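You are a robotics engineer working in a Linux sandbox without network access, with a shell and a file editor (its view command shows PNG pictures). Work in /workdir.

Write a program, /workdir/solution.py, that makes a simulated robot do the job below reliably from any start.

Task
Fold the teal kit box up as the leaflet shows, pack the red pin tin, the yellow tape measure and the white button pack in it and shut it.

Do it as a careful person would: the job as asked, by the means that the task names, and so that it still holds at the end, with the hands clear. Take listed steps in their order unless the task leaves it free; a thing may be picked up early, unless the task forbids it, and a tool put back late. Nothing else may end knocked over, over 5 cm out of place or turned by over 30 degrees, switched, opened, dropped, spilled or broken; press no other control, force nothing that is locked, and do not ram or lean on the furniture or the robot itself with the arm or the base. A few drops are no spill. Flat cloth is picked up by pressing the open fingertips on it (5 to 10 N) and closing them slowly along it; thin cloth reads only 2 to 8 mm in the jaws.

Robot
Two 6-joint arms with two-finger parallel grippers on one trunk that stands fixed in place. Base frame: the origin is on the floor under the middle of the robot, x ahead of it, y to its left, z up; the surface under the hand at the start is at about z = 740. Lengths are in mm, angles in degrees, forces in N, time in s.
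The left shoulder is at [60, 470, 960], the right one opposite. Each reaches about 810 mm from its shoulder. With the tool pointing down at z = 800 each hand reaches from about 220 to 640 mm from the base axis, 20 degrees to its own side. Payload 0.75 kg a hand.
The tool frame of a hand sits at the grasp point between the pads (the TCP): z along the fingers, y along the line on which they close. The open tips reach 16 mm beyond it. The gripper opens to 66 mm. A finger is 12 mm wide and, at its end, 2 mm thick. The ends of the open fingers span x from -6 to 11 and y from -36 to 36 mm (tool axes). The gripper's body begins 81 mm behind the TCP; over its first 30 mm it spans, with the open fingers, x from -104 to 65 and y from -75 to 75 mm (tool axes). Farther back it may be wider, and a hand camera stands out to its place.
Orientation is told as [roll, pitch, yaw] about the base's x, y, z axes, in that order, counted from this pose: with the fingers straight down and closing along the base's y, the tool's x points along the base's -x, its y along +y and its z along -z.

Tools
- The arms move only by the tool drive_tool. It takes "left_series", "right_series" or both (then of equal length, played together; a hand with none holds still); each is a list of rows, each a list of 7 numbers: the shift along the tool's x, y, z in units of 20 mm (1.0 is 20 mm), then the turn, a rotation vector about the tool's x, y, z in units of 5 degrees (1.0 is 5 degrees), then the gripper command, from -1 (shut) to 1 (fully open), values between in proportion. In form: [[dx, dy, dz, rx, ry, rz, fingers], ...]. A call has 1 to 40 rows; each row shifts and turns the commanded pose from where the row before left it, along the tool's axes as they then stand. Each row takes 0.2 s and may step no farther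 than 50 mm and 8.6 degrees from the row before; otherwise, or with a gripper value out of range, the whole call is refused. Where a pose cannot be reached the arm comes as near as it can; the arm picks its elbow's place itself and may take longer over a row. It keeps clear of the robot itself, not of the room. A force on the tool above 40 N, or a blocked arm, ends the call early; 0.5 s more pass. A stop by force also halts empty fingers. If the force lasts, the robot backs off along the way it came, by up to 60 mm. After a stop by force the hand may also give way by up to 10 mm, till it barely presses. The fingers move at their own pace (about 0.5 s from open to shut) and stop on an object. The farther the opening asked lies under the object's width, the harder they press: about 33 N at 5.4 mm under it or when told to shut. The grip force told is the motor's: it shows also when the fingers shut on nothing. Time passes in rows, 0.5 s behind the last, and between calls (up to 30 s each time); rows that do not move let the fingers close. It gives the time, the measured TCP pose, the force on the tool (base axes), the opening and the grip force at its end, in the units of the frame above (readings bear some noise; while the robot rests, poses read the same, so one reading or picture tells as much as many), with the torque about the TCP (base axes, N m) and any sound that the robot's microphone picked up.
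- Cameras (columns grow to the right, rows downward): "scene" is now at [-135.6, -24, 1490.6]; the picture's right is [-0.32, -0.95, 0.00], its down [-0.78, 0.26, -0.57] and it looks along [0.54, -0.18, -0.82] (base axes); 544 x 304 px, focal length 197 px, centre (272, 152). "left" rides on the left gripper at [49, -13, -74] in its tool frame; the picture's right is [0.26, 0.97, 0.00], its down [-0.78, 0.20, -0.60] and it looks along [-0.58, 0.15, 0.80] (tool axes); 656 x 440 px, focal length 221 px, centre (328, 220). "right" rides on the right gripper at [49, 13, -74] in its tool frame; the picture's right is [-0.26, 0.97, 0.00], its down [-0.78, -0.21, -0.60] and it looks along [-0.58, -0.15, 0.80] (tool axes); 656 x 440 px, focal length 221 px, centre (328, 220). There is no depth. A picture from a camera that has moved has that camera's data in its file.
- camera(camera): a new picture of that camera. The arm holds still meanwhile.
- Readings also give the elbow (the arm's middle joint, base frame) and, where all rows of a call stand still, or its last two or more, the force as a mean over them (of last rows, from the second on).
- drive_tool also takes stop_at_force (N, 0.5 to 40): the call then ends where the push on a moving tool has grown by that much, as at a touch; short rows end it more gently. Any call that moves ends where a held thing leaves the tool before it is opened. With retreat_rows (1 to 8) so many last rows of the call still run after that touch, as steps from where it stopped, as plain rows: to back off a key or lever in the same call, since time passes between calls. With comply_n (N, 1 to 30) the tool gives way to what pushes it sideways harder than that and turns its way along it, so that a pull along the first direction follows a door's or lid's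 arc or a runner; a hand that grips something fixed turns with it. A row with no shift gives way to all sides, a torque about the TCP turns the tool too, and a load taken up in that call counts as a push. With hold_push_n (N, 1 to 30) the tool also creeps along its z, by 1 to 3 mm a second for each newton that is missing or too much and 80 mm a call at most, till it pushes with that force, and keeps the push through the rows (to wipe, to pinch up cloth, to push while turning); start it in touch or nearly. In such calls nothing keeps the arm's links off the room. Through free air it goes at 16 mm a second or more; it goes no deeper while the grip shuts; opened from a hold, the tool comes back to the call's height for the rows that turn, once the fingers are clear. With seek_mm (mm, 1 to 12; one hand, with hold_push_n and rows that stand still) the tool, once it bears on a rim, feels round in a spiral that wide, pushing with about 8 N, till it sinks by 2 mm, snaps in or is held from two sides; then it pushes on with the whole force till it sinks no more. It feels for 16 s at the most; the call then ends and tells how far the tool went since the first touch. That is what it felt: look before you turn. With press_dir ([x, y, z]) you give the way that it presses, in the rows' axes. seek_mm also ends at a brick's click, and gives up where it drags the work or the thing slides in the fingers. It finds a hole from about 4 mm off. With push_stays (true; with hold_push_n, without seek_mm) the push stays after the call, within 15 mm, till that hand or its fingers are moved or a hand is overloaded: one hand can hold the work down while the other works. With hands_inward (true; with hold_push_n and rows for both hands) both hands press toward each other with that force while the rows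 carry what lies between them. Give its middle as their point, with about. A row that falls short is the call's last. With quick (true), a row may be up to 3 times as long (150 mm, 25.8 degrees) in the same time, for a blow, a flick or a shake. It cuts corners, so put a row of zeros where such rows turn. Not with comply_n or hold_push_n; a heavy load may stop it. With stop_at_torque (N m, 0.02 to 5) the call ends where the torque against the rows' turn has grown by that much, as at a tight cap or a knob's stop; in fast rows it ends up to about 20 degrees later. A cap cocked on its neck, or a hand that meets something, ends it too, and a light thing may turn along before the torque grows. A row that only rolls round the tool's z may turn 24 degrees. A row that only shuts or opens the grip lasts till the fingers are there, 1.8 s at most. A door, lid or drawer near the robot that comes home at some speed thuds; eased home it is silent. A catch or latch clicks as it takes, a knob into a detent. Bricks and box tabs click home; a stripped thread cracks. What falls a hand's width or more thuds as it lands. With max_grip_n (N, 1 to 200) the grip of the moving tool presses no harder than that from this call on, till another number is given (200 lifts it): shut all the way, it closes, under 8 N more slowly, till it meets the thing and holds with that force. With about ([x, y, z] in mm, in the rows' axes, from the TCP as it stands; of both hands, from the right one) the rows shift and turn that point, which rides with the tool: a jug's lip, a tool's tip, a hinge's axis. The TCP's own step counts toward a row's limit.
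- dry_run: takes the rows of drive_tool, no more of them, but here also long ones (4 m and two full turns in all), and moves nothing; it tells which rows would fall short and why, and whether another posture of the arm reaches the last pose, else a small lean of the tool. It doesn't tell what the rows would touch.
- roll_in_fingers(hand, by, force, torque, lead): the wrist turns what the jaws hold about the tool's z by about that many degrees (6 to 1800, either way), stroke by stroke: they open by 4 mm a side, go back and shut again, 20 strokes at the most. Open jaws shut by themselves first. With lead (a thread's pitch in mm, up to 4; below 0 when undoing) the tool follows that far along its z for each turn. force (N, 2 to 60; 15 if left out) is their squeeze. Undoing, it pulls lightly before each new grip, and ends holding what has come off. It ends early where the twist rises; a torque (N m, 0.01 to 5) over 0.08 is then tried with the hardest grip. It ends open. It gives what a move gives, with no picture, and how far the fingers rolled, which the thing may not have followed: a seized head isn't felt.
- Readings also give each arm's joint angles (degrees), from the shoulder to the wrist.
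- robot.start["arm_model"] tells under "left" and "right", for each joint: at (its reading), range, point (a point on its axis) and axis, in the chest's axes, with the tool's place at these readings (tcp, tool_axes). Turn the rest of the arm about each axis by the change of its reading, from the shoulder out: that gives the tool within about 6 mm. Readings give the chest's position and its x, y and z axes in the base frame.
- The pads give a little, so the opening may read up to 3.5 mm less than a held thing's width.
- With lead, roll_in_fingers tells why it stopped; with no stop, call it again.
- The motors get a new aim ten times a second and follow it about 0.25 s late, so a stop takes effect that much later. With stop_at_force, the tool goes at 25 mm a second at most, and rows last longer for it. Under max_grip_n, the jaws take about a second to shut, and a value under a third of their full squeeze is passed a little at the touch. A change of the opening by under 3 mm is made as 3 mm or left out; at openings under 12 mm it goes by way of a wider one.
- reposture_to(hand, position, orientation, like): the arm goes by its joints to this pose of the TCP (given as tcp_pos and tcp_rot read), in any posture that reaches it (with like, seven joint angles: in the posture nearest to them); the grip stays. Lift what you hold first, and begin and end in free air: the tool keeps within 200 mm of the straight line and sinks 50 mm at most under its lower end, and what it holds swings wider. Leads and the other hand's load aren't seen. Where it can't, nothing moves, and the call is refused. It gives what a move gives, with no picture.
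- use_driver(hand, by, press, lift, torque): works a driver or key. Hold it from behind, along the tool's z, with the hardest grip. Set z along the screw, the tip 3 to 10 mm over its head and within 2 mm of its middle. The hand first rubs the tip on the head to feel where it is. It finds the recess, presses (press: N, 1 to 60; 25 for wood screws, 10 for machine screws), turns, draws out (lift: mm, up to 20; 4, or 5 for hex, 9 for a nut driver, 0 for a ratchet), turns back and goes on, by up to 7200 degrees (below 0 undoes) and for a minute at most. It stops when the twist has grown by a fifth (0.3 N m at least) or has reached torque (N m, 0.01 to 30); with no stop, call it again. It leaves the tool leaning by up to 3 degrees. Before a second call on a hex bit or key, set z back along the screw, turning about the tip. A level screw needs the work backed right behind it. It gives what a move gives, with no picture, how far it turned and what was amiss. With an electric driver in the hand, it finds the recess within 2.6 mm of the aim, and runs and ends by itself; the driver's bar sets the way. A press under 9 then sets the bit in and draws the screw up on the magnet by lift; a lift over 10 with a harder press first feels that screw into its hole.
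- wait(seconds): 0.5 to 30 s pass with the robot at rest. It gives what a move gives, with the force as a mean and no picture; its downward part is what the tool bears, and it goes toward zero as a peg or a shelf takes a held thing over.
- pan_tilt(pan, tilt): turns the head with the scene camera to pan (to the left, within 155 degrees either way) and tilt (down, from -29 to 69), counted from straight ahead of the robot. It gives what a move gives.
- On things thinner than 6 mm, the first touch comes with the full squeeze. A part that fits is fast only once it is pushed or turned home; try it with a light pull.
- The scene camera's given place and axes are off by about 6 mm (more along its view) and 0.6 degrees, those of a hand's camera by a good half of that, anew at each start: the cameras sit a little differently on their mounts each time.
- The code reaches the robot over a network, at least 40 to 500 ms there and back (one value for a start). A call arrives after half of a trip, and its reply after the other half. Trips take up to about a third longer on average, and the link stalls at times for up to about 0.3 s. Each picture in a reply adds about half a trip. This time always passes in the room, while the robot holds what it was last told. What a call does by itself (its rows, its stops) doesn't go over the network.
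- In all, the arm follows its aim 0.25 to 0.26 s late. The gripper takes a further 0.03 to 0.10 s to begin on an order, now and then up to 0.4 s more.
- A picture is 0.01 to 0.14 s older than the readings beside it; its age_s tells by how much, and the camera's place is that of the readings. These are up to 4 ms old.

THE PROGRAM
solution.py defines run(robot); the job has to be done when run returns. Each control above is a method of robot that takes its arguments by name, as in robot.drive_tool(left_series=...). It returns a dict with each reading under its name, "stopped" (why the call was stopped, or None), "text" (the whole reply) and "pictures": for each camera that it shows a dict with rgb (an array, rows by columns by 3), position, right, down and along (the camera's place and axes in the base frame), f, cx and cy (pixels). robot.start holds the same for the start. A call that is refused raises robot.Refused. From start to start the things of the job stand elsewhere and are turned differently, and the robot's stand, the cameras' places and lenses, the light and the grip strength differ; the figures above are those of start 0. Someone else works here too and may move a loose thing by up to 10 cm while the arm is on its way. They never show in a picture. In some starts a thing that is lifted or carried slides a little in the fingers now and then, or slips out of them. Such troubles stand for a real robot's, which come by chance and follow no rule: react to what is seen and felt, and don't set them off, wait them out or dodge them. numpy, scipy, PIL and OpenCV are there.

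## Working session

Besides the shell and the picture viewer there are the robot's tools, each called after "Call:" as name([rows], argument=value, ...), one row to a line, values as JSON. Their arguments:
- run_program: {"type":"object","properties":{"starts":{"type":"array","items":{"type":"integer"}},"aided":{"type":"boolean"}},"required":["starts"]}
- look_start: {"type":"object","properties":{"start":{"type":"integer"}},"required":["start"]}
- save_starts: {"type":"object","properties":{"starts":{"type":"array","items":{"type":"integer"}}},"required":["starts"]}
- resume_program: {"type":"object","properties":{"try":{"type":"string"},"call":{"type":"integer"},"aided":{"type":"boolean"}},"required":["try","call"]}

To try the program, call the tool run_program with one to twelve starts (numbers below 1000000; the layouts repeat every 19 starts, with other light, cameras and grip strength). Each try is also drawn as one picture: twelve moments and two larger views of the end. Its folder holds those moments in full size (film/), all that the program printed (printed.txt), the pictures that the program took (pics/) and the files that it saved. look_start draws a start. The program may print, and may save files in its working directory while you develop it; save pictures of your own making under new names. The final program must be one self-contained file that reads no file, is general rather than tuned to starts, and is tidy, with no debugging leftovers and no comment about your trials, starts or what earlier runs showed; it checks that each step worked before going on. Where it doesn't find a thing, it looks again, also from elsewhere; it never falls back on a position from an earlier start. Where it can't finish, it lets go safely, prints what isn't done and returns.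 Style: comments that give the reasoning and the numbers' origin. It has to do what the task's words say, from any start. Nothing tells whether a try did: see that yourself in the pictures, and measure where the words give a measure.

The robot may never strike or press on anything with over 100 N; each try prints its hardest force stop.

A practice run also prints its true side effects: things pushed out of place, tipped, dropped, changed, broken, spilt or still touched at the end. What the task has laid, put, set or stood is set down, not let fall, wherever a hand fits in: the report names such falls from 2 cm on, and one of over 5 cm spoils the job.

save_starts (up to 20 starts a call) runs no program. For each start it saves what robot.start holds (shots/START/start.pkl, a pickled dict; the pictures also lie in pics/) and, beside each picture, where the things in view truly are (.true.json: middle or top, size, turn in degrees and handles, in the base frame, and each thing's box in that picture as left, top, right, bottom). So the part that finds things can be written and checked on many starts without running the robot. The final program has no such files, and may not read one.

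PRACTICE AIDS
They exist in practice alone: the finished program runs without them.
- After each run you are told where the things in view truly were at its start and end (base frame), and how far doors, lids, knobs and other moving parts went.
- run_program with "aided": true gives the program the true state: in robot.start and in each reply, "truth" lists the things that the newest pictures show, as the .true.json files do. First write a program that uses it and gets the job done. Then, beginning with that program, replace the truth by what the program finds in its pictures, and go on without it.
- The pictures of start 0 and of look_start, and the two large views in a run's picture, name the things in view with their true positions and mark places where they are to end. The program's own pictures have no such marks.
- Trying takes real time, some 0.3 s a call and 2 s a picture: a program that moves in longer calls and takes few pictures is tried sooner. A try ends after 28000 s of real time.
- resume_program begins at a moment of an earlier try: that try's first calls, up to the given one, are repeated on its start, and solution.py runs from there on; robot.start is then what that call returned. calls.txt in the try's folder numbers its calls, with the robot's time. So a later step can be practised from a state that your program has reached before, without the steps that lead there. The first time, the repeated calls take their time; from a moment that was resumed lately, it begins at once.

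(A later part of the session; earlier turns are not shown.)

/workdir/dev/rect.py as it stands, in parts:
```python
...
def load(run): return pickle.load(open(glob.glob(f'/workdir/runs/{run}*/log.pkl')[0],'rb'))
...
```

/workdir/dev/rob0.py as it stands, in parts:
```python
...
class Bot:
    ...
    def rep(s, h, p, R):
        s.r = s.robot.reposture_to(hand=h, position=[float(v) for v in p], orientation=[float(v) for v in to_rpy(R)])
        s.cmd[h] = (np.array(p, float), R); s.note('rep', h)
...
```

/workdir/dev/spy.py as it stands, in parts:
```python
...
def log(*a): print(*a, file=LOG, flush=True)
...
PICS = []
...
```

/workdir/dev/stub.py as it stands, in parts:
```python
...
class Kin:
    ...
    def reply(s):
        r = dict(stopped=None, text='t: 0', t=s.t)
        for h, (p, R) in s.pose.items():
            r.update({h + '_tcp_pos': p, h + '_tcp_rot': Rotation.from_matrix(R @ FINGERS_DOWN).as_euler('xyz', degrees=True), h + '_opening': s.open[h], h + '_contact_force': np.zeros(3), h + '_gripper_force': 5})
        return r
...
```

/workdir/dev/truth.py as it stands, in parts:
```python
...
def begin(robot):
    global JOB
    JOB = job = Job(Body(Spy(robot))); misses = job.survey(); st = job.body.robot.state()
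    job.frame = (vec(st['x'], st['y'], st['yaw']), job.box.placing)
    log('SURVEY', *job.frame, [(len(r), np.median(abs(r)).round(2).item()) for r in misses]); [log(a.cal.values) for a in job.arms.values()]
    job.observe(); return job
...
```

```bash
cd /workdir/dev; cat src/h_lid.py src/i_pack.py src/j_job.py
```

```text
# ---------------------------------------------------------------------------------------------
# The back wall and the lid.
# ---------------------------------------------------------------------------------------------
LIFTED = 58.0
# With the lid folded so far, the tuck flap's rim is 20 mm over the front wall. It clears that wall from 100 degrees on.
AJAR, TUCKED = 62.0, 112.0


def made_up(box):
    """The box as it will be once its front is locked and the lid's flaps are folded."""
    return box.but({name: max(box[name], 88) for name in ('far', 'near', 'front', 'top', 'inner', 'far wing', 'near wing')},
                   tuck=max(box['tuck'], 45))


def lifting_pose(box, wing, back, opening):
    """The left hand on a wing, by which it lifts the lid. It pulls outward as well, so that the lid's own crease stays straight."""
    bent, s = box.but(back=back), np.sign(PANELS[wing].outward[0])
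    R = aim(box['yaw'] - 90, 62 + back + box['lid'])
    pull = (1.8 * bent.inward('back') + 2.5 * bent.frame('back')[1][:, 1]) * (back > box['back'])
    return Pose(bent.at(s * (WING_CREASE + 22), 195, CARD / 2, wing), R, opening, pull)


def lid_pose(box, back, lid, radius, force):
    """The shut left hand pushing on the lid from behind, so many mm from its crease."""
    bent = box.but(back=back, lid=lid)
    R = aim(box['yaw'] - 90, np.interp(back + lid, [40, 90, 160], [18, 32, 55]))
    return touching(bent.at(0, LID_CREASE + radius, 0, 'lid'), R, force * bent.inward('lid'), bent.inward('lid'))


def behind_lid(box, radius):
    start = lid_pose(box, box['back'], box['lid'], radius, 0)
    return [start.shifted(60 * box.R[:, 1]), start.shifted(12 * box.R[:, 1])]


def closing_pose(box, back, lid, force, brace=0.0):
    """The upper fingertip of the left hand on the lid, and the lower one behind the back wall. That keeps the wall upright,
    which the wings need to pass the ears, and braces the box against a push from the front."""
    bent, V = box.but(back=back, lid=lid), box.R[:, 1]
    tip = bent.at(0, LID_CREASE + 48, 0, 'lid')
    across = tip - bent.at(0, HALF_DEPTH + 38, 0, 'back')
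    # While the lid still overhangs, the hand lies flat and half shut, to fit in between it and the table.
    R = aim(box['yaw'] - 90, max(angle_of(-across @ V, across[2]), np.clip(back + lid - 27, 12, 24)), 90)
    opening = np.interp(back + lid, [55, 100], [14, length(across)])
    half, push = R[:, 1] * np.sign(R[:, 1] @ (Z - V)) * opening / 2, force * bent.inward('lid')
    return Pose(tip - half, R, opening, push - brace * V, np.cross(half, push + brace * V))


def closing_start(box):
    start = closing_pose(box, box['back'], box['lid'], 0)
    return [start.shifted(box.R @ vec(0, 75, 25)), start.shifted(16 * box.R[:, 1])]


def tuck_pose(box, lid, tuck):
    """The shut right hand pushing on the tuck flap from the front."""
    bent, radius = box.but(back=90, lid=lid, tuck=tuck), 23
    force = min(crease_moment('tuck', box['tuck'], tuck), 180) / radius
    return Pose(bent.at(0, TUCK_CREASE + radius, 0, 'tuck') - 2 * bent.inward('tuck'), aim(box['yaw'] + 90, 45, -90), 0, force * bent.inward('tuck'))


def on_lid(box, down):
    return touching(box.at(0, -52, WALL + CARD), aim(box['yaw'] + 90, 50, -90), -down * Z)


def back_step(box):
    box = made_up(box)
    rest, upright = box.but(back=max(box['back'], set_after(LIFTED))), box.but(back=92)
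    pushing = [*behind_lid(rest, 122), lid_pose(box, 92, 0, 122, 2)]
    for wing in ('far wing', 'near wing'):
        lifting = [lifting_pose(box, wing, box['back'], 28).free(70)] + [lifting_pose(box, wing, a, 0) for a in (0, LIFTED)]
        for v, elevation, spin in ((20, 56, -90), (8, 64, -90), (20, 56, 0), (-5, 76, -90), (-5, 70, 0)):
            hold = holding(box, 'right', v, elevation, -14 * Z, spin)
            yield Way((wing, hold), {'left': lifting * (box['back'] < 18) + pushing, 'right': [hold.free(80), hold]},
                      clearance([hold], raised(upright)) + 4)


def shut_step(box):
    box = made_up(box)
    if box['back'] < 25:
        box = box.but(back=45, lid=10)
    left = [*closing_start(box), closing_pose(box, 90, 30, 4), closing_pose(box, 90, 88, 10)]
    right = [on_ridge(box, (0, 0)).free(50), on_ridge(box, (3, -14)), tuck_pose(box, AJAR, 40), tuck_pose(box, 77, 100)]
    yield Way((), {'left': left, 'right': right}, AMPLE)


class Lid(Tray):
    def lift_lid(self, wing):
        body, box = self.body, self.box
        start = lifting_pose(box, wing, box['back'], 28)
        body.fly('left', start.free(32), within=2)
        body.fly('left', start, step=10)
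        body.play({'left': [start.but(opening=0)] * 6}, max_grip_n=14)
        body.follow('left', [lifting_pose(box, wing, a, 0) for a in np.linspace(box['back'], LIFTED, 9)[1:]], every=4, limit=(6, 6), step=12)
        down = [lifting_pose(box, wing, a, 0).free() for a in np.linspace(LIFTED, set_after(LIFTED), 4)]
        loose = down[-1].but(opening=30)
        body.move('left', *down, loose, loose, loose.shifted(-55 * loose.R[:, 2]), step=12)
        self.box = box.but(back=set_after(LIFTED))

    def raise_back(self, wing, hold):
        body = self.body
        self.press('right', hold.placed(self.box.placing))
        if self.box['back'] < 18:
            self.lift_lid(wing)
            self.go('left', behind_lid(self.box, 122)[0])
            self.observe('left')
        box = self.box
        if box['back'] >= 18:
            angles = [(a, box['lid'] + 10) for a in np.linspace(box['back'], 90, 7)] + [(90, 22), (90, 32)]
            body.fly('left', behind_lid(box, 122)[1], within=3)
            body.follow('left', [lid_pose(box, a, lid, 122, a / 50) for a, lid in angles], every=3, step=12)
            self.box = box.but(back=set_after(90), lid=set_after(32))
            body.move('left', *[lid_pose(box, a, lid, 122, 0) for a, lid in np.linspace((90, 32), (40, 8), 6)],
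                      behind_lid(self.box, 122)[0], step=16)
        self.let_go('right', 80)
        self.observe(*HANDS)

    def fold_back(self, later):
        for _ in range(4):
            if self.box['back'] > 28:
                return
            self.raise_back(*self.get_ready(back_step, later))
        if self.box['back'] < 25:
            raise Failed('the back wall does not stay up')

    def push_shut(self):
        body, box, V, (left, right) = self.body, self.box, self.box.R[:, 1], self.arms.values()
        self.press('right', on_ridge(box, (3, -14)))
        body.fly('left', closing_start(box)[1], step=12, within=2.5)
        # The back wall has to stand before the wings come down, which is from 43 degrees of the lid on.
        rising = np.linspace((box['back'], box['lid'] + 6), (90, max(box['lid'] + 6, 30)), 6)
        body.follow('left', [closing_pose(box, back, lid, 2.5) for back, lid in rising], every=2, limit=(8, 8), step=9)
        body.follow('left', [closing_pose(box, 91, lid, 4, 1.5) for lid in (36, 42, 49, 56)], limit=(8, 8), step=6, max_grip_n=20)
        self.let_go('right', 6)
        body.follow('left', [closing_pose(box, 90, AJAR, 4)] * 2, limit=(8, 8))
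        first = tuck_pose(box, AJAR, box['tuck'] - 35).free()
        body.fly('right', right.goal.shifted(-62 * V), first.shifted(vec(0, 0, 6) - 42 * V), first, step=12, within=2)
        body.look('right')

        def both(lid, tuck, force):
            """A step of both hands, each led on by what it lacks."""
            pusher = tuck_pose(box, lid, tuck)
            poses = {'left': closing_pose(box, 90, lid, force, 0.7 * pusher.push @ V), 'right': pusher}
            body.play({hand: body.path(hand, [pose.shifted(self.arms[hand].ahead)], 4) for hand, pose in poses.items()})
            for hand, pose in poses.items():
                self.arms[hand].ahead = np.clip(self.arms[hand].ahead + 0.6 * (pose.p - self.arms[hand].pose.p), -9, 9)

        for tuck in (*np.linspace(box['tuck'], TUCKED, 5), TUCKED):
            both(AJAR, tuck, 3.5)
        for lid, tuck in ((66, 112), (70, 110), (73, 107), (76, 104), (77, 103)):
            both(lid, tuck, 5)
        body.look('right')
        body.follow('left', [closing_pose(box, 90, 80, 8)], limit=(8, 8))
        here = right.pose.but(opening=0)
        body.move('right', here.free(2).shifted(-8 * V), here.free(16).shifted(-32 * V), step=5)
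        body.follow('left', [closing_pose(box, 90, lid, 9) for lid in (84, 88)], limit=(8, 8))
        body.fly('right', right.goal.free(30), on_lid(box, 0).free(36), step=12)
        body.look('right')
        for down in (0, 8, 17):
            body.move('right', on_lid(box, down), step=4)
        self.let_go('left', 4)
        body.fly('left', left.goal.but(opening=FULL_OPENING).shifted(box.R @ vec(0, 10, 25)), left.goal.shifted(box.R @ vec(0, 90, 80)), step=12)
        self.let_go('right', 10)
        body.fly('right', front_view(box))
        self.box = box.but(back=89, lid=91, tuck=89)
        self.observe(*HANDS)

    def shut(self):
        for _ in range(2):
            self.get_ready(shut_step)
            self.push_shut()
            if self.box['back'] + self.box['lid'] > 170 and self.box['lid'] > 84:
                return
        raise Failed('the lid does not stay shut')


# ---------------------------------------------------------------------------------------------
# Packing.
# ---------------------------------------------------------------------------------------------
# Length, width and height (mm).
SIZES = {'red pin tin': (66, 44, 20), 'white button pack': (70, 46, 21), 'yellow tape measure': (50, 50, 19)}
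# Where each may lie in the box, as (u, v, direction of its length). These leave room for the fingers
# beside it, and for the wings and the tuck flap along the walls.
SLOTS = {'red pin tin': ((-39, 25, 0), (-31, 26, 90)), 'white button pack': ((39, 25, 0), (31, 25, 90)),
         'yellow tape measure': ((0, -33, 90),)}


class Thing:
    """A thing to be packed: the middle of its underside, and the direction of its length."""

    def __init__(self, name, foot, yaw):
        self.name, self.foot, self.yaw = name, np.array(foot, float), yaw
        self.length, self.width, self.height = SIZES[name]

    def grip(self, heading, tilt, opening, lean=0.0):
        """The hand across its width, tilted along its length and leaning sideways, the tips 4 mm over its foot."""
        R = rot(rot(Z, heading) @ X, lean) @ aim(heading, 90 - tilt)
        return Pose(self.foot + (10 + abs(lean) / 4) * Z + 6 * R[:, 2], R, opening)


class Packer(Lid):
    def best_pick(self, thing, tilt):
        """The margin and the pose with which the right hand takes a thing at a tilt."""
        turns = (0, 180) if thing.length > thing.width else (0, 45, 90, 135, 180, 225, 270, 315)
        picks = [(lean, thing.grip(thing.yaw + turn, tilt, FULL_OPENING, lean)) for lean in (0, 7, -7, 14, -14) for turn in turns]
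        rated = [(min(AMPLE, *(self.margin('right', pose, False) for pose in (pick, pick.free(80)))) - abs(lean) / 2
                  - abs(self.arms['right'].joints(pick)[5]) / 100 + 1, pick) for lean, pick in picks]
        return max(rated, key=lambda pair: pair[0])

    def pack_step(self, name):
        def step(box):
            box = made_up(box).but(back=max(box['back'], 46))
            points, thing = raised(box), self.things[name]
            for tilt in (0, 12, -12, 25, -25):
                reach, pick = self.best_pick(thing, tilt)
                for u, v, yaw in SLOTS[name]:
                    for turn in (0, 180):
                        put = Thing(name, box.at(u, v, CARD), yaw).grip(yaw + turn, tilt, thing.width + 7)
                        yield Way((pick, put), {'right': [put.free(85), put]}, min(reach, clearance([put], points) + 8))
        return step

    def pack(self, name, later):
        body, arm, step = self.body, self.arms['right'], self.pack_step(name)
        if self.choose(step)[0] < -10:
            raise Failed(f'the right hand cannot bring the {name} into the box')
        pick, put = self.choose(step)[1].settings
        self.go('right', pick.free(90))
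        self.find_things()
        pick, put = self.choose(step)[1].settings
        thing, put = self.things[name], put.placed(self.box.placing)
        body.fly('right', pick.free(30), within=1.5)
        body.fly('right', pick, step=8, within=2.5)
        body.play({'right': [pick.but(opening=0)] * 8}, max_grip_n=12)
        body.fly('right', pick.but(opening=0).free(85), step=14)
        self.go('right', put.but(opening=0).free(85))
        body.look('right')
        body.fly('right', put.but(opening=0).free(55), within=1.5)
        body.fly('right', put.but(opening=0).free(8), step=8, within=1.5)
        body.move('right', put.but(opening=0, push=-2 * Z), step=3)
        body.play({'right': [put] * 4})
        body.fly('right', put.free(20), put.free(95), step=10)
        self.observe('right')


# ---------------------------------------------------------------------------------------------
# The job.
# ---------------------------------------------------------------------------------------------
class Job(Packer):
    def survey(self):
        body = self.body
        views = [View(name, picture) for name, picture in body.robot.start['pictures'].items()]
        maps = sum(card_map(view, view.given) * (1 if view.name == 'scene' else 0.3) for view in views)
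        _, box = search_blank(maps, np.arange(-60, 61, 3))
        body.fly('right', self.PARK['right'])
        views = []
        for hand, s in SIDE.items():
            x, y = box['x'], box['y'] + (60 if hand == 'left' else -30)
            for dx, dy, z, R in ((-20, 90, 900, aim(-90 * s, 90, 15 * s)), (-20, 20, 850, aim(-80 * s, 60, 90 * s)),
                                 (-40, 20, 870, aim(0, 105)), (10, 20, 850, aim(-60 * s, 55, -100 * s)),
                                 (-10, 60, 850, aim(-90 * s, 80))):
                pose = Pose((max(x + dx, 290), y + dy * s, z), R, FULL_OPENING)
                while inside_range(self.arms[hand].joints(pose)) < 6 and abs(pose.p[1]) < 400:
                    pose = pose.shifted(vec(-5, 20 * s, 0))
                body.fly(hand, *self.arms[hand].swing(self.arms[hand].goal, pose)[1:], step=32)
                views.append(body.look(hand))
            body.fly(hand, *self.arms[hand].swing(self.arms[hand].goal, self.PARK[hand])[1:], step=32)
        body.look('right')
        views.append(body.look('scene'))
        cals, body.scene_error, self.box, misses = calibrate(views, box)
        for hand, arm in self.arms.items():
            arm.cal = cals[hand]
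            arm.goal = arm.pose
        return misses

    def fold_sides(self):
        self.fold('far', 80, 76, *VARIANT['side'], [strokes_on('near')])
        self.fold('near', 80, 76, *VARIANT['side'], [ear_step(EARS[0])])

    def fold_ears(self):
        for i, name in enumerate(EARS):
            self.fold_ear(name, [*map(ear_step, EARS[i + 1:]), crease_step, roll_step])

    def fold_flaps(self):
        later = [strokes_on('near wing'), strokes_on('tuck')]
        self.fold('far wing', 89, 86, 165, 24, 14, later)
        self.fold('near wing', 89, 86, 165, 24, 14, later[1:])
        self.fold('tuck', *VARIANT['tuck'], 24, 14, [])

    def stand_back(self):
        self.find_things()
        steps = [back_step, *map(self.pack_step, SIZES), shut_step]
        if min(self.choose(step)[0] for step in steps) < 3:
            self.slide(self.best_placing(steps[0], steps[1:]))
        self.fold_back(steps[1:])

    def pack_all(self):
        self.park('left')
        for name in SIZES:
            self.pack(name, [])
```

```bash
cd /workdir/dev; cat spy.py truth.py variant.py r.py stub.py all.sh build.sh lg mont.py
```

```text
# ------------------------------- development only -------------------------------
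import pickle, glob, time, sys, types, traceback
np.set_printoptions(suppress=True, precision=1, linewidth=200)
LOG = open('log.txt', 'w')
def log(*a): print(*a, file=LOG, flush=True)
SHORT = {'left side': 'near', 'right side': 'far', 'left front ear': 'near front ear', 'right front ear': 'far front ear', 'left back ear': 'near back ear',
         'right back ear': 'far back ear', 'front wall': 'front', 'wall top': 'top', 'inner wall': 'inner', 'back wall': 'back', 'lid': 'lid', 'left lid wing': 'near wing', 'right lid wing': 'far wing'}
ABBR = {'far': 'F', 'near': 'N', 'front': 'fr', 'top': 'to', 'inner': 'in', 'back': 'ba', 'lid': 'li', 'tuck': 'tu', 'far wing': 'Fw', 'near wing': 'Nw', 'far front ear': 'Ff', 'near front ear': 'Nf', 'far back ear': 'Fb', 'near back ear': 'Nb'}
class Spy:
    def __init__(s, robot, n=0):
        s.robot = robot; s.start = robot.start; s.Refused = robot.Refused; s.n = n; s.truth = robot.start.get('truth'); s.last = robot.start; s.bad = 0; s.known = {}; s.things = {}; s.shown = {}; s.note()
    def __getattr__(s, name):
        def call(**kw):
            r = getattr(s.robot, name)(**kw); s.n += 1; s.truth = r.get('truth', s.truth); s.note()
            if 'left_tcp_pos' in r: s.last = r
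            if r.get('t', 0) > VARIANT.get('limit', 1e9): raise RuntimeError('time cap')
            extra = [l for l in r['text'].split('\n') if not l.startswith(('t:', 'left_', 'right_', 'chest', 'left joints', 'right joints', 'head', 'taken', 'stops so far'))]
            if extra: log('   !', s.n, str(extra)[:220])
            return r
        return call
    def note(s):
        for t in s.truth or []:
            s.things[t['name']] = t
            if t['name'] == 'teal kit box': s.known.update(x=t['centre'][0], y=t['centre'][1], yaw=t['yaw'], z=t['centre'][2], tilt=t['tilt'])
            elif 'now' in t and t['name'].startswith('teal'): s.known[SHORT.get(t['name'][13:], 'tuck')] = t['now']
    def state(s): return {k: v for k, v in s.known.items() if k not in ('z', 'tilt')}
    def brief(s, full=False):
        out = [f'{ABBR.get(k, k)}={v:g}' for k, v in s.known.items() if (abs(v) > .5 and (k != 'z' or v > 742) if full else abs(v - s.shown.get(k, 0)) >= 1)]
        s.shown.update({k: v for k, v in s.known.items() if full or abs(v - s.shown.get(k, 0)) >= 1}); return ' '.join(out)
JOB = None
def who():
    skip = ('play', 'spy_play', 'move', 'fly', 'follow', 'who', '<listcomp>', '<dictcomp>', 'spy_look', 'look')
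    return next(f'{f.name}' for f in traceback.extract_stack()[::-1] if f.name not in skip)
_play = Body.play
def spy_play(self, paths, free=False, **options):
    done = _play(self, paths, free, **options); box = JOB.box if JOB else None; parts = []
    for h in paths:
        a = self.arms[h]; R = box.R if box else np.eye(3)
        parts.append(f"{h[0]} {np.round(box.local(a.pose.p) if box else a.pose.p).astype(int)} e{(a.pose.p - a.goal.p + a.ahead) @ R} F{np.round(a.force @ R).astype(int)} o{a.opening:.0f} g{self.reply[h + '_gripper_force']:.0f}")
    log(' ', self.robot.n, who(), *parts, '|', self.robot.brief()); return done
Body.play = spy_play
PICS = []
_look = Body.look
def spy_look(self, name):
    view = _look(self, name)
    PICS.append(dict(n=self.robot.n, name=name, q=view.q, opening=view.opening, truth=dict(self.robot.known), things=dict(self.robot.things), who=[f.name for f in traceback.extract_stack()[-5:-1]], prior=JOB.box.state if JOB and JOB.box else None,
                     cal={h: a.cal.values for h, a in self.arms.items()}, arms={h: (a.q, a.opening) for h, a in self.arms.items()}, scene_error=self.scene_error, frame=getattr(JOB, 'frame', None)))
    return view
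Body.look = spy_look
def timed(cls, name, show=lambda *a: ''):
    f = getattr(cls, name)
    def g(self, *a, **k):
        t = time.process_time(); log(f'>{name}', *[x for x in a if isinstance(x, (str, int, float, np.ndarray))]); r = f(self, *a, **k)
        if show(r) != '': log(f'<{name}', show(r), f'cpu {time.process_time() - t:.1f}')
        return r
    setattr(cls, name, g)
timed(Placer, 'best_placing', lambda r: str(r)); timed(Folder, 'stroke'); timed(Folder, 'lift'); timed(Tray, 'push_ear'); timed(Tray, 'roll_front'); timed(Tray, 'crease_front'); timed(Lid, 'raise_back'); timed(Lid, 'push_shut'); timed(Packer, 'pack')
_choose = Placer.choose
def spy_choose(self, step):
    r = _choose(self, step); log('  margin', step.__qualname__.split('.')[0], round(r[0], 1)); return r
Placer.choose = spy_choose
def _mod():
    m = types.ModuleType('solmod'); sys.modules['solmod'] = m
    for k, v in list(globals().items()):
        if isinstance(v, type) and v.__module__ in (__name__, 'solmod', 'builtins') and k[0].isupper(): v.__module__ = 'solmod'; setattr(m, k, v)
def save(job, name):
    _mod(); body = job.body; r, rep = body.robot, body.reply; body.robot = None; body.reply = {k: v for k, v in rep.items() if k != 'pictures'}
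    pickle.dump((r.n, r.known, r.things, job), open(f'ck_{name}.pkl', 'wb')); body.robot = r; body.reply = rep; log('CHECKPOINT', name, 'call', r.n, 't', rep['t'], r.brief(True))
def job_from(robot, run, name):
    global JOB
    _mod(); n, known, things, JOB = pickle.load(open(glob.glob(f'/workdir/runs/{run}*/ck_{name}.pkl')[0], 'rb'))
    JOB.body.robot = Spy(robot, n); JOB.body.robot.known = {**known, **JOB.body.robot.known}; JOB.body.robot.things = {**things, **JOB.body.robot.things}; return JOB
def to_seen(job, p, yaw):
    """true frame -> the frame of the calibration"""
    true, seen = job.frame; d = seen[2] - true[2]
    return (rot(Z, d) @ (vec(p[0], p[1], 0) - true * [1, 1, 0]) + seen * [1, 1, 0])[:2], yaw + d
def true_observe(self, *hands):
    r = self.body.robot
    for h in hands: self.body.look(h)
    if len(hands) != 1: self.body.look('scene')
    st = r.state(); p, yaw = to_seen(self, (st['x'], st['y']), st['yaw'])
    self.box = self.box.but(st).placed((*p, yaw)); log('   ->', r.n, r.brief(True))
    if 'box leaflet' in r.things:
        t = r.things['box leaflet']; p, yaw = to_seen(self, vec(*t['centre']) - rot(Z, t['yaw'] + 90) @ X * 96, t['yaw'] + 90); self.leaflet = Leaflet(p, yaw)
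    elif self.leaflet is None: self.leaflet = Leaflet((max(self.box['x'] + 151, 474), 140), 0)
    if 'notions board' not in r.things and self.board is None: self.board = Board((450, -240), 0)
    if 'notions board' in r.things:
        t = r.things['notions board']; self.board = Board(*to_seen(self, t['centre'], t['yaw']))
Room.observe = true_observe
def true_things(self):
    self.body.look('right'); self.things = {}
    for name in SIZES:
        if name not in self.body.robot.things: self.body.look('scene')
        t = self.body.robot.things[name]; p, yaw = to_seen(self, t['centre'], t['yaw']); self.things[name] = Thing(name, (*p, t['foot_top_z'][0]), yaw)
        log('   thing', name, t['centre'], t['yaw'], t['tilt'])
Room.find_things = true_things
def begin(robot):
    global JOB
    JOB = job = Job(Body(Spy(robot))); misses = job.survey(); st = job.body.robot.state()
    job.frame = (vec(st['x'], st['y'], st['yaw']), job.box.placing)
    log('SURVEY', *job.frame, [(len(r), np.median(abs(r)).round(2).item()) for r in misses]); [log(a.cal.values) for a in job.arms.values()]
    job.observe(); return job
def layout_of(robot):
    t = next(t for t in robot.start['truth'] if t['name'] == 'teal kit box')
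    return int(np.argmin(length(np.load('/workdir/dev/trueposes.npy')[:, :3] - [*t['centre'][:2], t['yaw']])))
def stages(job, first='fold_sides', last=None):
    names = ['fold_sides', 'fold_ears', 'lock_front', 'fold_flaps', 'stand_back', 'pack_all', 'shut']
    try:
        for name in names[names.index(first):names.index(last) + 1 if last else None]:
            getattr(job, name)(); save(job, name); pickle.dump(PICS, open('pics.pkl', 'wb'))
        print('done')
    except Exception as e:
        log(traceback.format_exc()); print('failed in', name, repr(e))
    print(job.body.robot.brief(True)); pickle.dump(PICS, open('pics.pkl', 'wb'))
VARIANT = dict(side=(170, 200, 20), tries=2, tuck=(48, 42, 115), limit=1400, G=16)
def run(robot):
    try: job = begin(robot)
    except Exception as e: log(traceback.format_exc()); pickle.dump(PICS, open('pics.pkl', 'wb')); return print('survey failed', repr(e))
    stages(job)
# kinematic dry run of the whole job: python3 stub.py STARTS...
import os, sys, pickle, json, glob, time
os.makedirs('/tmp/off', exist_ok=True); os.chdir('/tmp/off')
exec(open('/workdir/solution.py').read())
TP = np.load('/workdir/dev/trueposes.npy')
class Kin:
    Refused = Exception
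    def __init__(s, n):
        s.start = pickle.load(open(f'/workdir/shots/{n}/start.pkl', 'rb')); s.pose = {h: read_pose(s.start, h) for h in HANDS}; s.open = {h: 66 for h in HANDS}; s.t = 0; s.pics = 0
        s.start['truth'] = [t for f in glob.glob(f'/workdir/shots/{n}/pics/*.true.json') for t in json.load(open(f))['things']]
    def reply(s):
        r = dict(stopped=None, text='t: 0', t=s.t)
        for h, (p, R) in s.pose.items():
            r.update({h + '_tcp_pos': p, h + '_tcp_rot': Rotation.from_matrix(R @ FINGERS_DOWN).as_euler('xyz', degrees=True), h + '_opening': s.open[h], h + '_contact_force': np.zeros(3), h + '_gripper_force': 5})
        return r
    def drive_tool(s, **kw):
        for h in HANDS:
            for row in kw.get(h + '_series', []):
                p, R = s.pose[h]; s.pose[h] = (p + R @ np.array(row[:3]) * 20, R @ turn_by(np.array(row[3:6]) * 5)); s.open[h] = (row[6] + 1) * 33
                assert length(np.array(row[:3])) <= 2.5 and length(np.array(row[3:6])) <= 1.72
        s.t += 0.2 * len(kw.get('left_series', kw.get('right_series'))) + 0.7
        return s.reply()
    def camera(s, camera): s.pics += 1; return {**s.reply(), 'pictures': s.start['pictures']}
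def give(self, q, pose): return _give(self, q, pose) * (np.ndim(q) > 1)
_give = Arm.give; Arm.give = give
def observe(self, *hands):
    self.body.looked = True; self.body.robot.robot.pics += len(hands)
    if self.box['inner'] == 103: self.body.heard += 'click'; self.box = self.box.but(far=89, near=89)
    for w in ('far wing', 'near wing', 'tuck', 'far', 'near'):
        if self.box[w] == 85: self.box = self.box.but({w: 91})
Room.observe = observe
_slide = Placer.slide
def slide(self, placing): self.slides.append((who(), np.round(placing).astype(int).tolist())); _slide(self, placing)
Placer.slide = slide
for n in map(int, sys.argv[1:]):
    LOG = open(f'log{n}.txt', 'w'); t0 = time.time()
    robot = Kin(n); JOB = job = Job(Body(Spy(robot))); job.slides = []
    for a in job.arms.values(): a.lag[:] = 0; a.learn = lambda b: None
    job.box = Box(dict(zip(('x', 'y', 'yaw'), TP[n][:3]))); job.frame = (job.box.placing,) * 2
    T = job.body.robot.things
    T.setdefault('box leaflet', dict(centre=(632, 147, 0) if n == 16 else (max(TP[n][0] + 247, 570), 140, 0), yaw=-90))
    if 'notions board' not in T: T['notions board'] = dict(centre=(vec(*T['red pin tin']['centre']) + T['white button pack']['centre']) / 2, yaw=T['red pin tin']['yaw'] - 3)
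    t = T['box leaflet']; job.leaflet = Leaflet(vec(*t['centre']) - rot(Z, t['yaw'] + 90) @ X * 96, t['yaw'] + 90)
    t = T.get('notions board'); job.board = Board(t['centre'], t['yaw'])
    for k in SIZES:
        if k not in T: T[k] = dict(centre=2 * vec(*t['centre']) - next(T[o]['centre'] for o in SIZES if o in T and o[0] != 'y') if k[0] != 'y' else t['centre'], yaw=t['yaw'], tilt=0, foot_top_z=[749, 769])
    for h in HANDS[::-1]: job.body.fly(h, job.PARK[h])
    save = lambda *a: None
    try: stages(job)
    except Exception as e: print('ERR', repr(e))
    print(n, 'foot', round(job.leaflet.foot[0]), 'calls', job.body.robot.n, 't', round(robot.t), 'pics', robot.pics, 'cpu', round(time.time() - t0), np.round(TP[n][:3]), [s[1] for s in job.slides])
cd /workdir/dev; (python3 stub.py 0 1 2 3 4 5 6 7 8 16 > /tmp/a.txt 2>&1 &  python3 stub.py 9 10 11 12 13 14 15 17 18 > /tmp/b.txt 2>&1; wait); cat /tmp/a.txt /tmp/b.txt | grep -v '^x=\|^done' | cut -c1-250 | sed 's/, /,/g'
#!/bin/bash
cd /workdir/dev; cat src/*.py "$@" > ../solution.py; python3 -m py_compile ../solution.py
#!/bin/bash
d=$(ls -d /workdir/runs/${1:-}* | tail -1); echo $d; sed 's/  */ /g; s/\[ /[/g; s/ \]/]/g' $d/log.txt | cut -c1-${2:-260}; tail -c 1500 $d/printed.txt
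import cv2, numpy as np, sys, glob
def mont(ims, out, cols=3, w=656, labels=None):
    L=[]
    for i,im in enumerate(ims):
        h=int(round(w*440/656)); c=np.zeros((h,w,3),np.uint8); s=min(w/im.shape[1],h/im.shape[0])
        r=cv2.resize(im,None,fx=s,fy=s,interpolation=cv2.INTER_AREA if s<1 else cv2.INTER_CUBIC)[:h,:w]; c[:r.shape[0],:r.shape[1]]=r
        if labels: cv2.putText(c,str(labels[i]),(4,16),0,0.55,(0,0,0),3); cv2.putText(c,str(labels[i]),(4,16),0,0.55,(0,255,255),1)
        L.append(c)
    while len(L)%cols: L.append(np.zeros_like(L[0]))
    cv2.imwrite(out,np.vstack([np.hstack(L[i:i+cols]) for i in range(0,len(L),cols)]))
def bright(im,g=0.6): return (255*(im/255.)**g).astype(np.uint8)
if __name__=='__main__':
    run=sorted(glob.glob(f'/workdir/runs/{sys.argv[1]}*'))[0]
    fs=sorted(glob.glob(run+'/pics/*.png'))[3:]
    sl=eval('np.s_['+sys.argv[2]+']') if len(sys.argv)>2 else np.s_[:]
    fs=fs[sl] if isinstance(sl,slice) else [fs[i] for i in np.atleast_1d(sl)]
    cols=int(sys.argv[3]) if len(sys.argv)>3 else 3; w=int(sys.argv[4]) if len(sys.argv)>4 else 544
    ims=[cv2.imread(f) for f in fs]
    ims=[bright(im if 'scene' in f else cv2.rotate(im,cv2.ROTATE_180),0.75) for im,f in zip(ims,fs)]
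    mont(ims,'/workdir/v/m.png',cols,w,[f.split('/')[-1][:-4] for f in fs]); print(len(fs))
```

```bash
cd /workdir/dev; ./build.sh spy.py truth.py variant.py r.py; python3 stub.py 16; sed 's/  */ /g; s/\[ /[/g; s/ \]/]/g' /tmp/off/log16.txt | awk '/>push_shut/{f=1} f' | cut -c1-160 | head -60; nproc; free -m; df -h /workdir | tail -1
```

```text
done
x=385 y=117 yaw=-4
16 foot 536 calls 372 t 862 pics 80 cpu 21 [385. 117.  -4.] [[372, 120, 20], [396, 80, 5], [372, 60, 0]]
>push_shut
 332 go r [0 -55 65] e[-0. 0. 0.] F[0 0 0] o0 g5 | 
 333 press r [0 -55 55] e[0. 0. 0.] F[0 0 0] o0 g5 | 
 334 push_shut l [0 159 70] e[0. 0. -0.] F[0 0 0] o15 g5 | 
 335 push_shut l [0 128 73] e[0. 0. 0.] F[0 0 0] o34 g5 | 
 336 push_shut l [0 99 72] e[0. 0. -0.] F[0 0 0] o58 g5 | 
 337 push_shut l [0 66 67] e[0. -0. 0.] F[0 0 0] o60 g5 | 
 338 push_shut l [0 63 66] e[-0. 0. 0.] F[0 0 0] o60 g5 | 
 339 push_shut l [0 61 64] e[-0. 0. 0.] F[0 0 0] o59 g5 | 
 340 push_shut l [0 59 62] e[0. -0. 0.] F[0 0 0] o59 g5 | 
 341 push_shut l [0 57 60] e[-0. 0. -0.] F[0 0 0] o58 g5 | 
 342 let_go r [0 -55 61] e[0. 0. 0.] F[0 0 0] o0 g5 | 
 343 push_shut l [0 56 58] e[-0. 0. -0.] F[0 0 0] o57 g5 | 
 344 push_shut l [0 56 58] e[0. -0. 0.] F[0 0 0] o57 g5 | 
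 346 push_shut r [0 -73 124] e[-0. 0. 0.] F[0 0 0] o0 g5 | 
 348 both l [0 56 58] e[-0. 0. -0.] F[0 0 0] o57 g5 r [0 -72 110] e[0. 0. 0.] F[0 0 0] o0 g5 | 
 349 both l [0 56 58] e[-0. -0. 0.] F[0 0 0] o57 g5 r [0 -69 106] e[0. 0. 0.] F[0 0 0] o0 g5 | 
 350 both l [0 56 58] e[-0. -0. 0.] F[0 0 0] o57 g5 r [0 -65 102] e[-0. -0. -0.] F[0 0 0] o0 g5 | 
 351 both l [0 56 58] e[0. 0. -0.] F[0 0 0] o57 g5 r [0 -61 99] e[0. -0. -0.] F[0 0 0] o0 g5 | 
 352 both l [0 56 58] e[-0. 0. -0.] F[0 0 0] o57 g5 r [0 -56 97] e[0. 0. 0.] F[0 0 0] o0 g5 | 
 353 both l [0 56 58] e[0. -0. 0.] F[0 0 0] o57 g5 r [0 -56 97] e[-0. -0. -0.] F[0 0 0] o0 g5 | 
 354 both l [0 56 56] e[0. 0. -0.] F[0 0 0] o56 g5 r [0 -59 88] e[0. 0. 0.] F[0 0 0] o0 g5 | 
 355 both l [0 55 55] e[-0. 0. -0.] F[0 0 0] o55 g5 r [0 -62 79] e[-0. -0. -0.] F[0 0 0] o0 g5 | 
 356 both l [0 55 54] e[0. -0. 0.] F[0 0 0] o55 g5 r [0 -64 71] e[0. 0. 0.] F[0 0 0] o0 g5 | 
 357 both l [0 54 52] e[0. -0. 0.] F[0 0 0] o54 g5 r [0 -66 64] e[0. 0. -0.] F[0 0 0] o0 g5 | 
 358 both l [0 54 52] e[-0. 0. 0.] F[0 0 0] o54 g5 r [0 -67 62] e[-0. -0. -0.] F[0 0 0] o0 g5 | 
 360 push_shut l [0 54 51] e[-0. 0. -0.] F[0 0 0] o54 g5 | 
 361 push_shut r [0 -99 78] e[0. 0. 0.] F[0 0 0] o0 g5 | 
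 362 push_shut l [0 54 49] e[-0. -0. 0.] F[0 0 0] o53 g5 | 
 363 push_shut l [0 53 48] e[-0. 0. -0.] F[0 0 0] o52 g5 | 
 364 push_shut r [0 -52 90] e[0. 0. 0.] F[0 0 0] o0 g5 | 
 366 push_shut r [0 -52 54] e[0. 0. 0.] F[0 0 0] o0 g5 | 
 367 push_shut r [0 -52 54] e[0. 0. 0.] F[0 0 0] o0 g5 | 
 368 push_shut r [0 -52 54] e[0. 0. 0.] F[0 0 0] o0 g5 | 
 369 let_go l [0 53 52] e[0. -0. 0.] F[0 0 0] o52 g5 | 
 370 push_shut l [0 143 132] e[0. 0. 0.] F[0 0 0] o52 g5 | 
 371 let_go r [0 -52 64] e[0. 0. 0.] F[0 0 0] o0 g5 | 
 372 push_shut r [0 -175 125] e[0. 0. 0.] F[0 0 0] o66 g5 | 
2
               total        used        free      shared  buff/cache   available
Mem:            3984         284        3637          13         280        3700
Swap:              0           0           0
/dev/vda        252G  1.6G   80G   2% /
```

```bash
cd /workdir/dev; python3 - <<'E'
import cv2, glob, json
from mont import mont
fs=[glob.glob(f'/workdir/shots/{n}/pics/*scene.png')[0] for n in range(19)]
ims=[cv2.imread(f) for f in fs]
import numpy as np
L=[cv2.resize(im,(440,246),interpolation=cv2.INTER_AREA) for im in ims]
for i,c in enumerate(L): cv2.putText(c,str(i),(4,16),0,0.55,(0,255,255),2)
L.append(np.zeros_like(L[0]))
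cv2.imwrite('/workdir/v/m.png',np.vstack([np.hstack(L[i:i+4]) for i in range(0,20,4)]))
for n,f in enumerate(fs):
    j=json.load(open(f[:-4]+'.json')); print(n, ims[n].shape, {k:(np.round(v,2).tolist()) for k,v in j.items() if k in('position','along','f')})
E
```

```text
0 (304, 544, 3) {'position': [-135.6, -24.0, 1490.6], 'along': [0.54, -0.18, -0.82], 'f': 196.6}
1 (304, 544, 3) {'position': [-105.2, -493.5, 1380.8], 'along': [0.47, 0.64, -0.61], 'f': 408.3}
2 (304, 544, 3) {'position': [61.9, 233.6, 2051.3], 'along': [0.32, -0.19, -0.93], 'f': 417.6}
3 (304, 544, 3) {'position': [140.7, 209.9, 1723.1], 'along': [0.26, -0.25, -0.93], 'f': 323.0}
4 (304, 544, 3) {'position': [-126.4, -18.4, 1500.3], 'along': [0.65, -0.15, -0.74], 'f': 224.4}
5 (304, 544, 3) {'position': [107.2, 426.0, 1787.1], 'along': [0.31, -0.36, -0.88], 'f': 336.6}
6 (304, 544, 3) {'position': [-151.0, 15.3, 1474.7], 'along': [0.35, 0.1, -0.93], 'f': 215.7}
7 (304, 544, 3) {'position': [-158.1, 251.1, 2037.1], 'along': [0.4, -0.19, -0.89], 'f': 417.6}
8 (304, 544, 3) {'position': [106.5, 106.0, 1812.5], 'along': [0.18, -0.1, -0.98], 'f': 417.6}
9 (304, 544, 3) {'position': [-6.0, -773.1, 1261.4], 'along': [0.34, 0.79, -0.5], 'f': 417.6}
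10 (304, 544, 3) {'position': [-138.6, 12.4, 1484.4], 'along': [0.49, 0.09, -0.87], 'f': 221.9}
11 (304, 544, 3) {'position': [-55.2, 70.3, 2032.9], 'along': [0.4, -0.04, -0.91], 'f': 417.6}
12 (304, 544, 3) {'position': [-95.0, -68.0, 2015.5], 'along': [0.38, 0.07, -0.92], 'f': 417.6}
13 (304, 544, 3) {'position': [-79.8, -497.5, 1338.2], 'along': [0.47, 0.66, -0.58], 'f': 417.6}
14 (304, 544, 3) {'position': [67.5, 18.4, 1719.2], 'along': [0.29, -0.12, -0.95], 'f': 313.7}
15 (304, 544, 3) {'position': [-129.8, 25.9, 2064.5], 'along': [0.34, -0.03, -0.94], 'f': 417.6}
16 (304, 544, 3) {'position': [8.9, 89.5, 1764.1], 'along': [0.34, -0.05, -0.94], 'f': 417.6}
17 (304, 544, 3) {'position': [-135.6, 13.2, 1487.5], 'along': [0.53, 0.1, -0.84], 'f': 187.9}
18 (304, 544, 3) {'position': [-130.7, -26.3, 1497.5], 'along': [0.61, -0.21, -0.77], 'f': 204.7}
```

View /workdir/v/m.png

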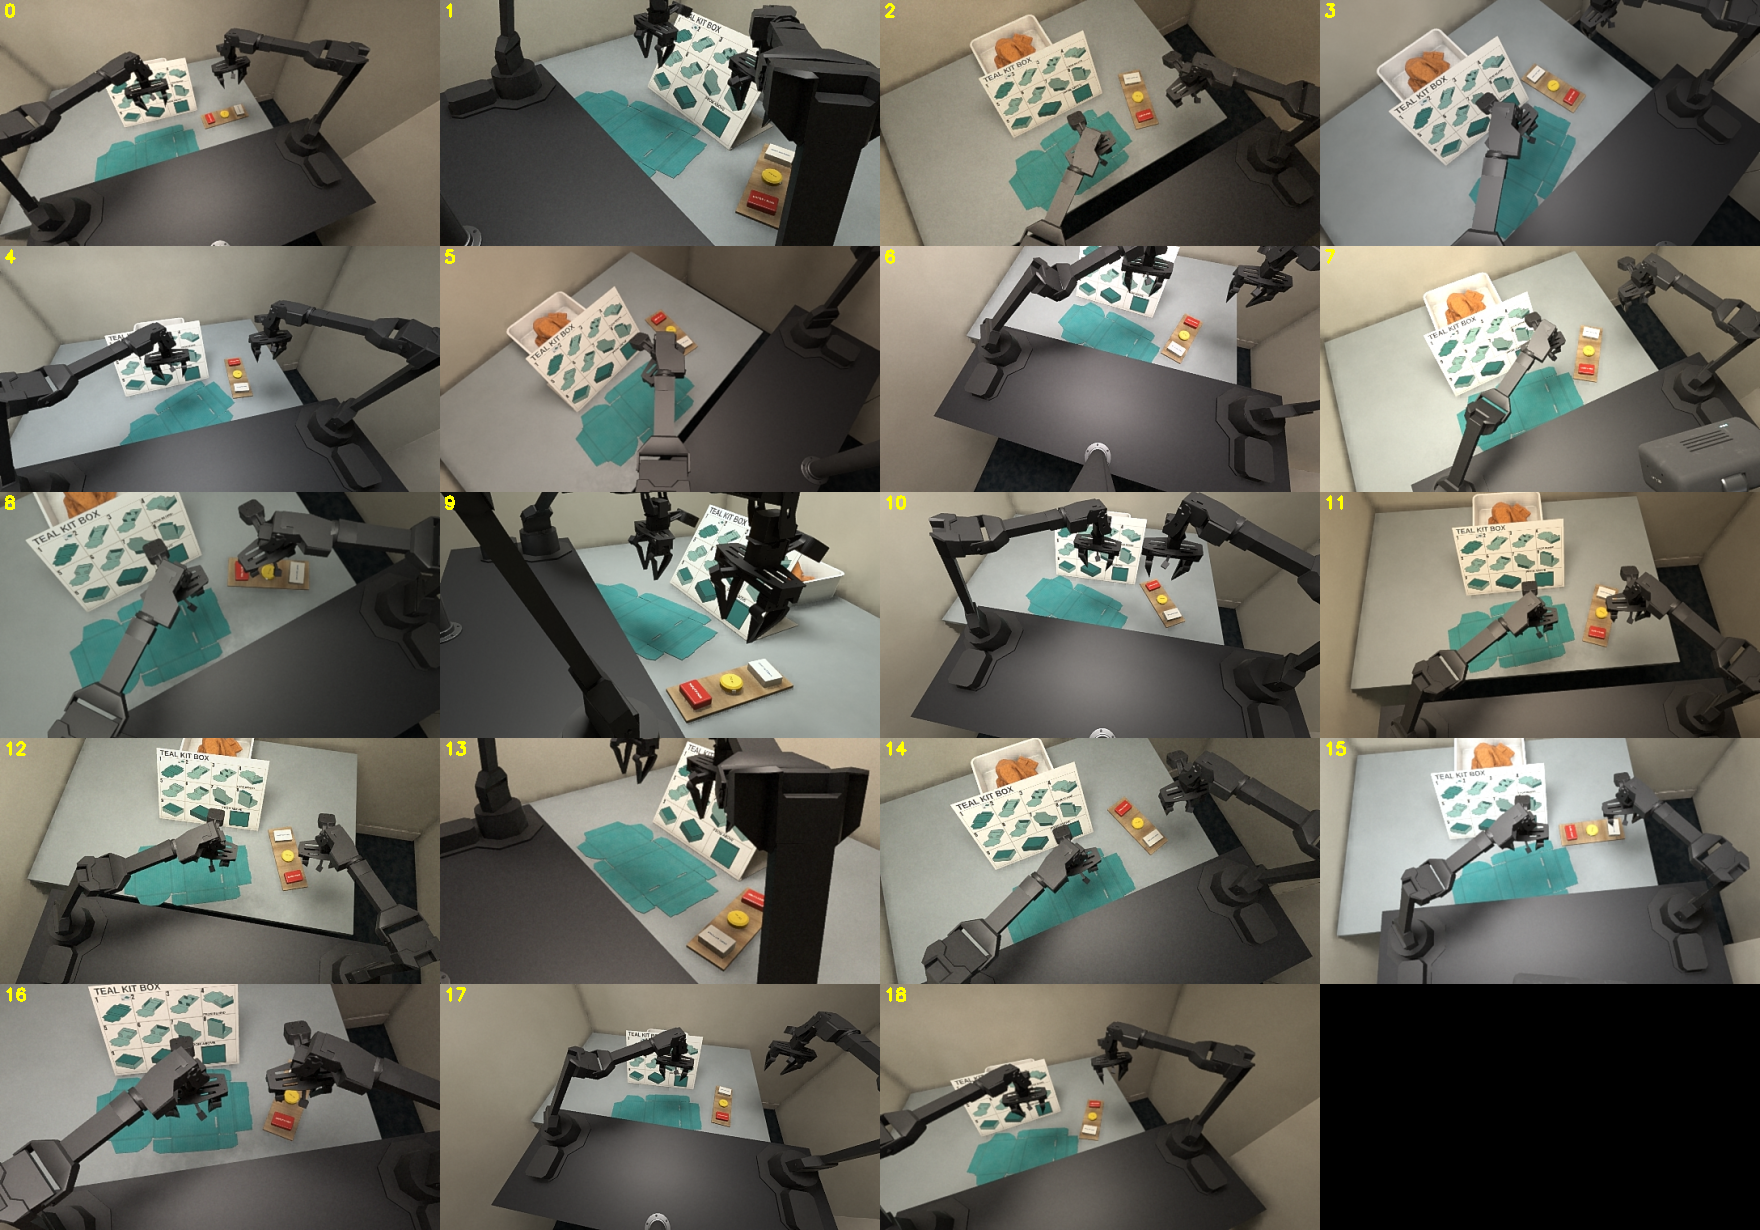

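```bash
cd /workdir/dev; cp r.py r_full.py; cat > r.py <<'E'
def run(robot):
    t0 = time.time(); log('wall', t0)
    try: job = begin(robot); job.find_things()
    except Exception as e: log(traceback.format_exc()); pickle.dump(PICS, open('pics.pkl', 'wb')); return print('survey failed', repr(e))
    import resource
    pickle.dump(PICS, open('pics.pkl', 'wb')); print('wall', round(t0 % 10000), round(time.time() - t0), 'cpu', round(time.process_time()), 't', job.body.reply['t'], 'MB', resource.getrusage(0).ru_maxrss // 1000)
E
sed -i 's/for lid, tuck in ((66, 112), (70, 110), (73, 107), (76, 104), (77, 103)):/for lid, tuck in ((66, 112), (70, 112), (73, 110), (76, 106), (77, 104)):/' src/h_lid.py
./build.sh spy.py truth.py variant.py r.py
```

```text
(no output)
```

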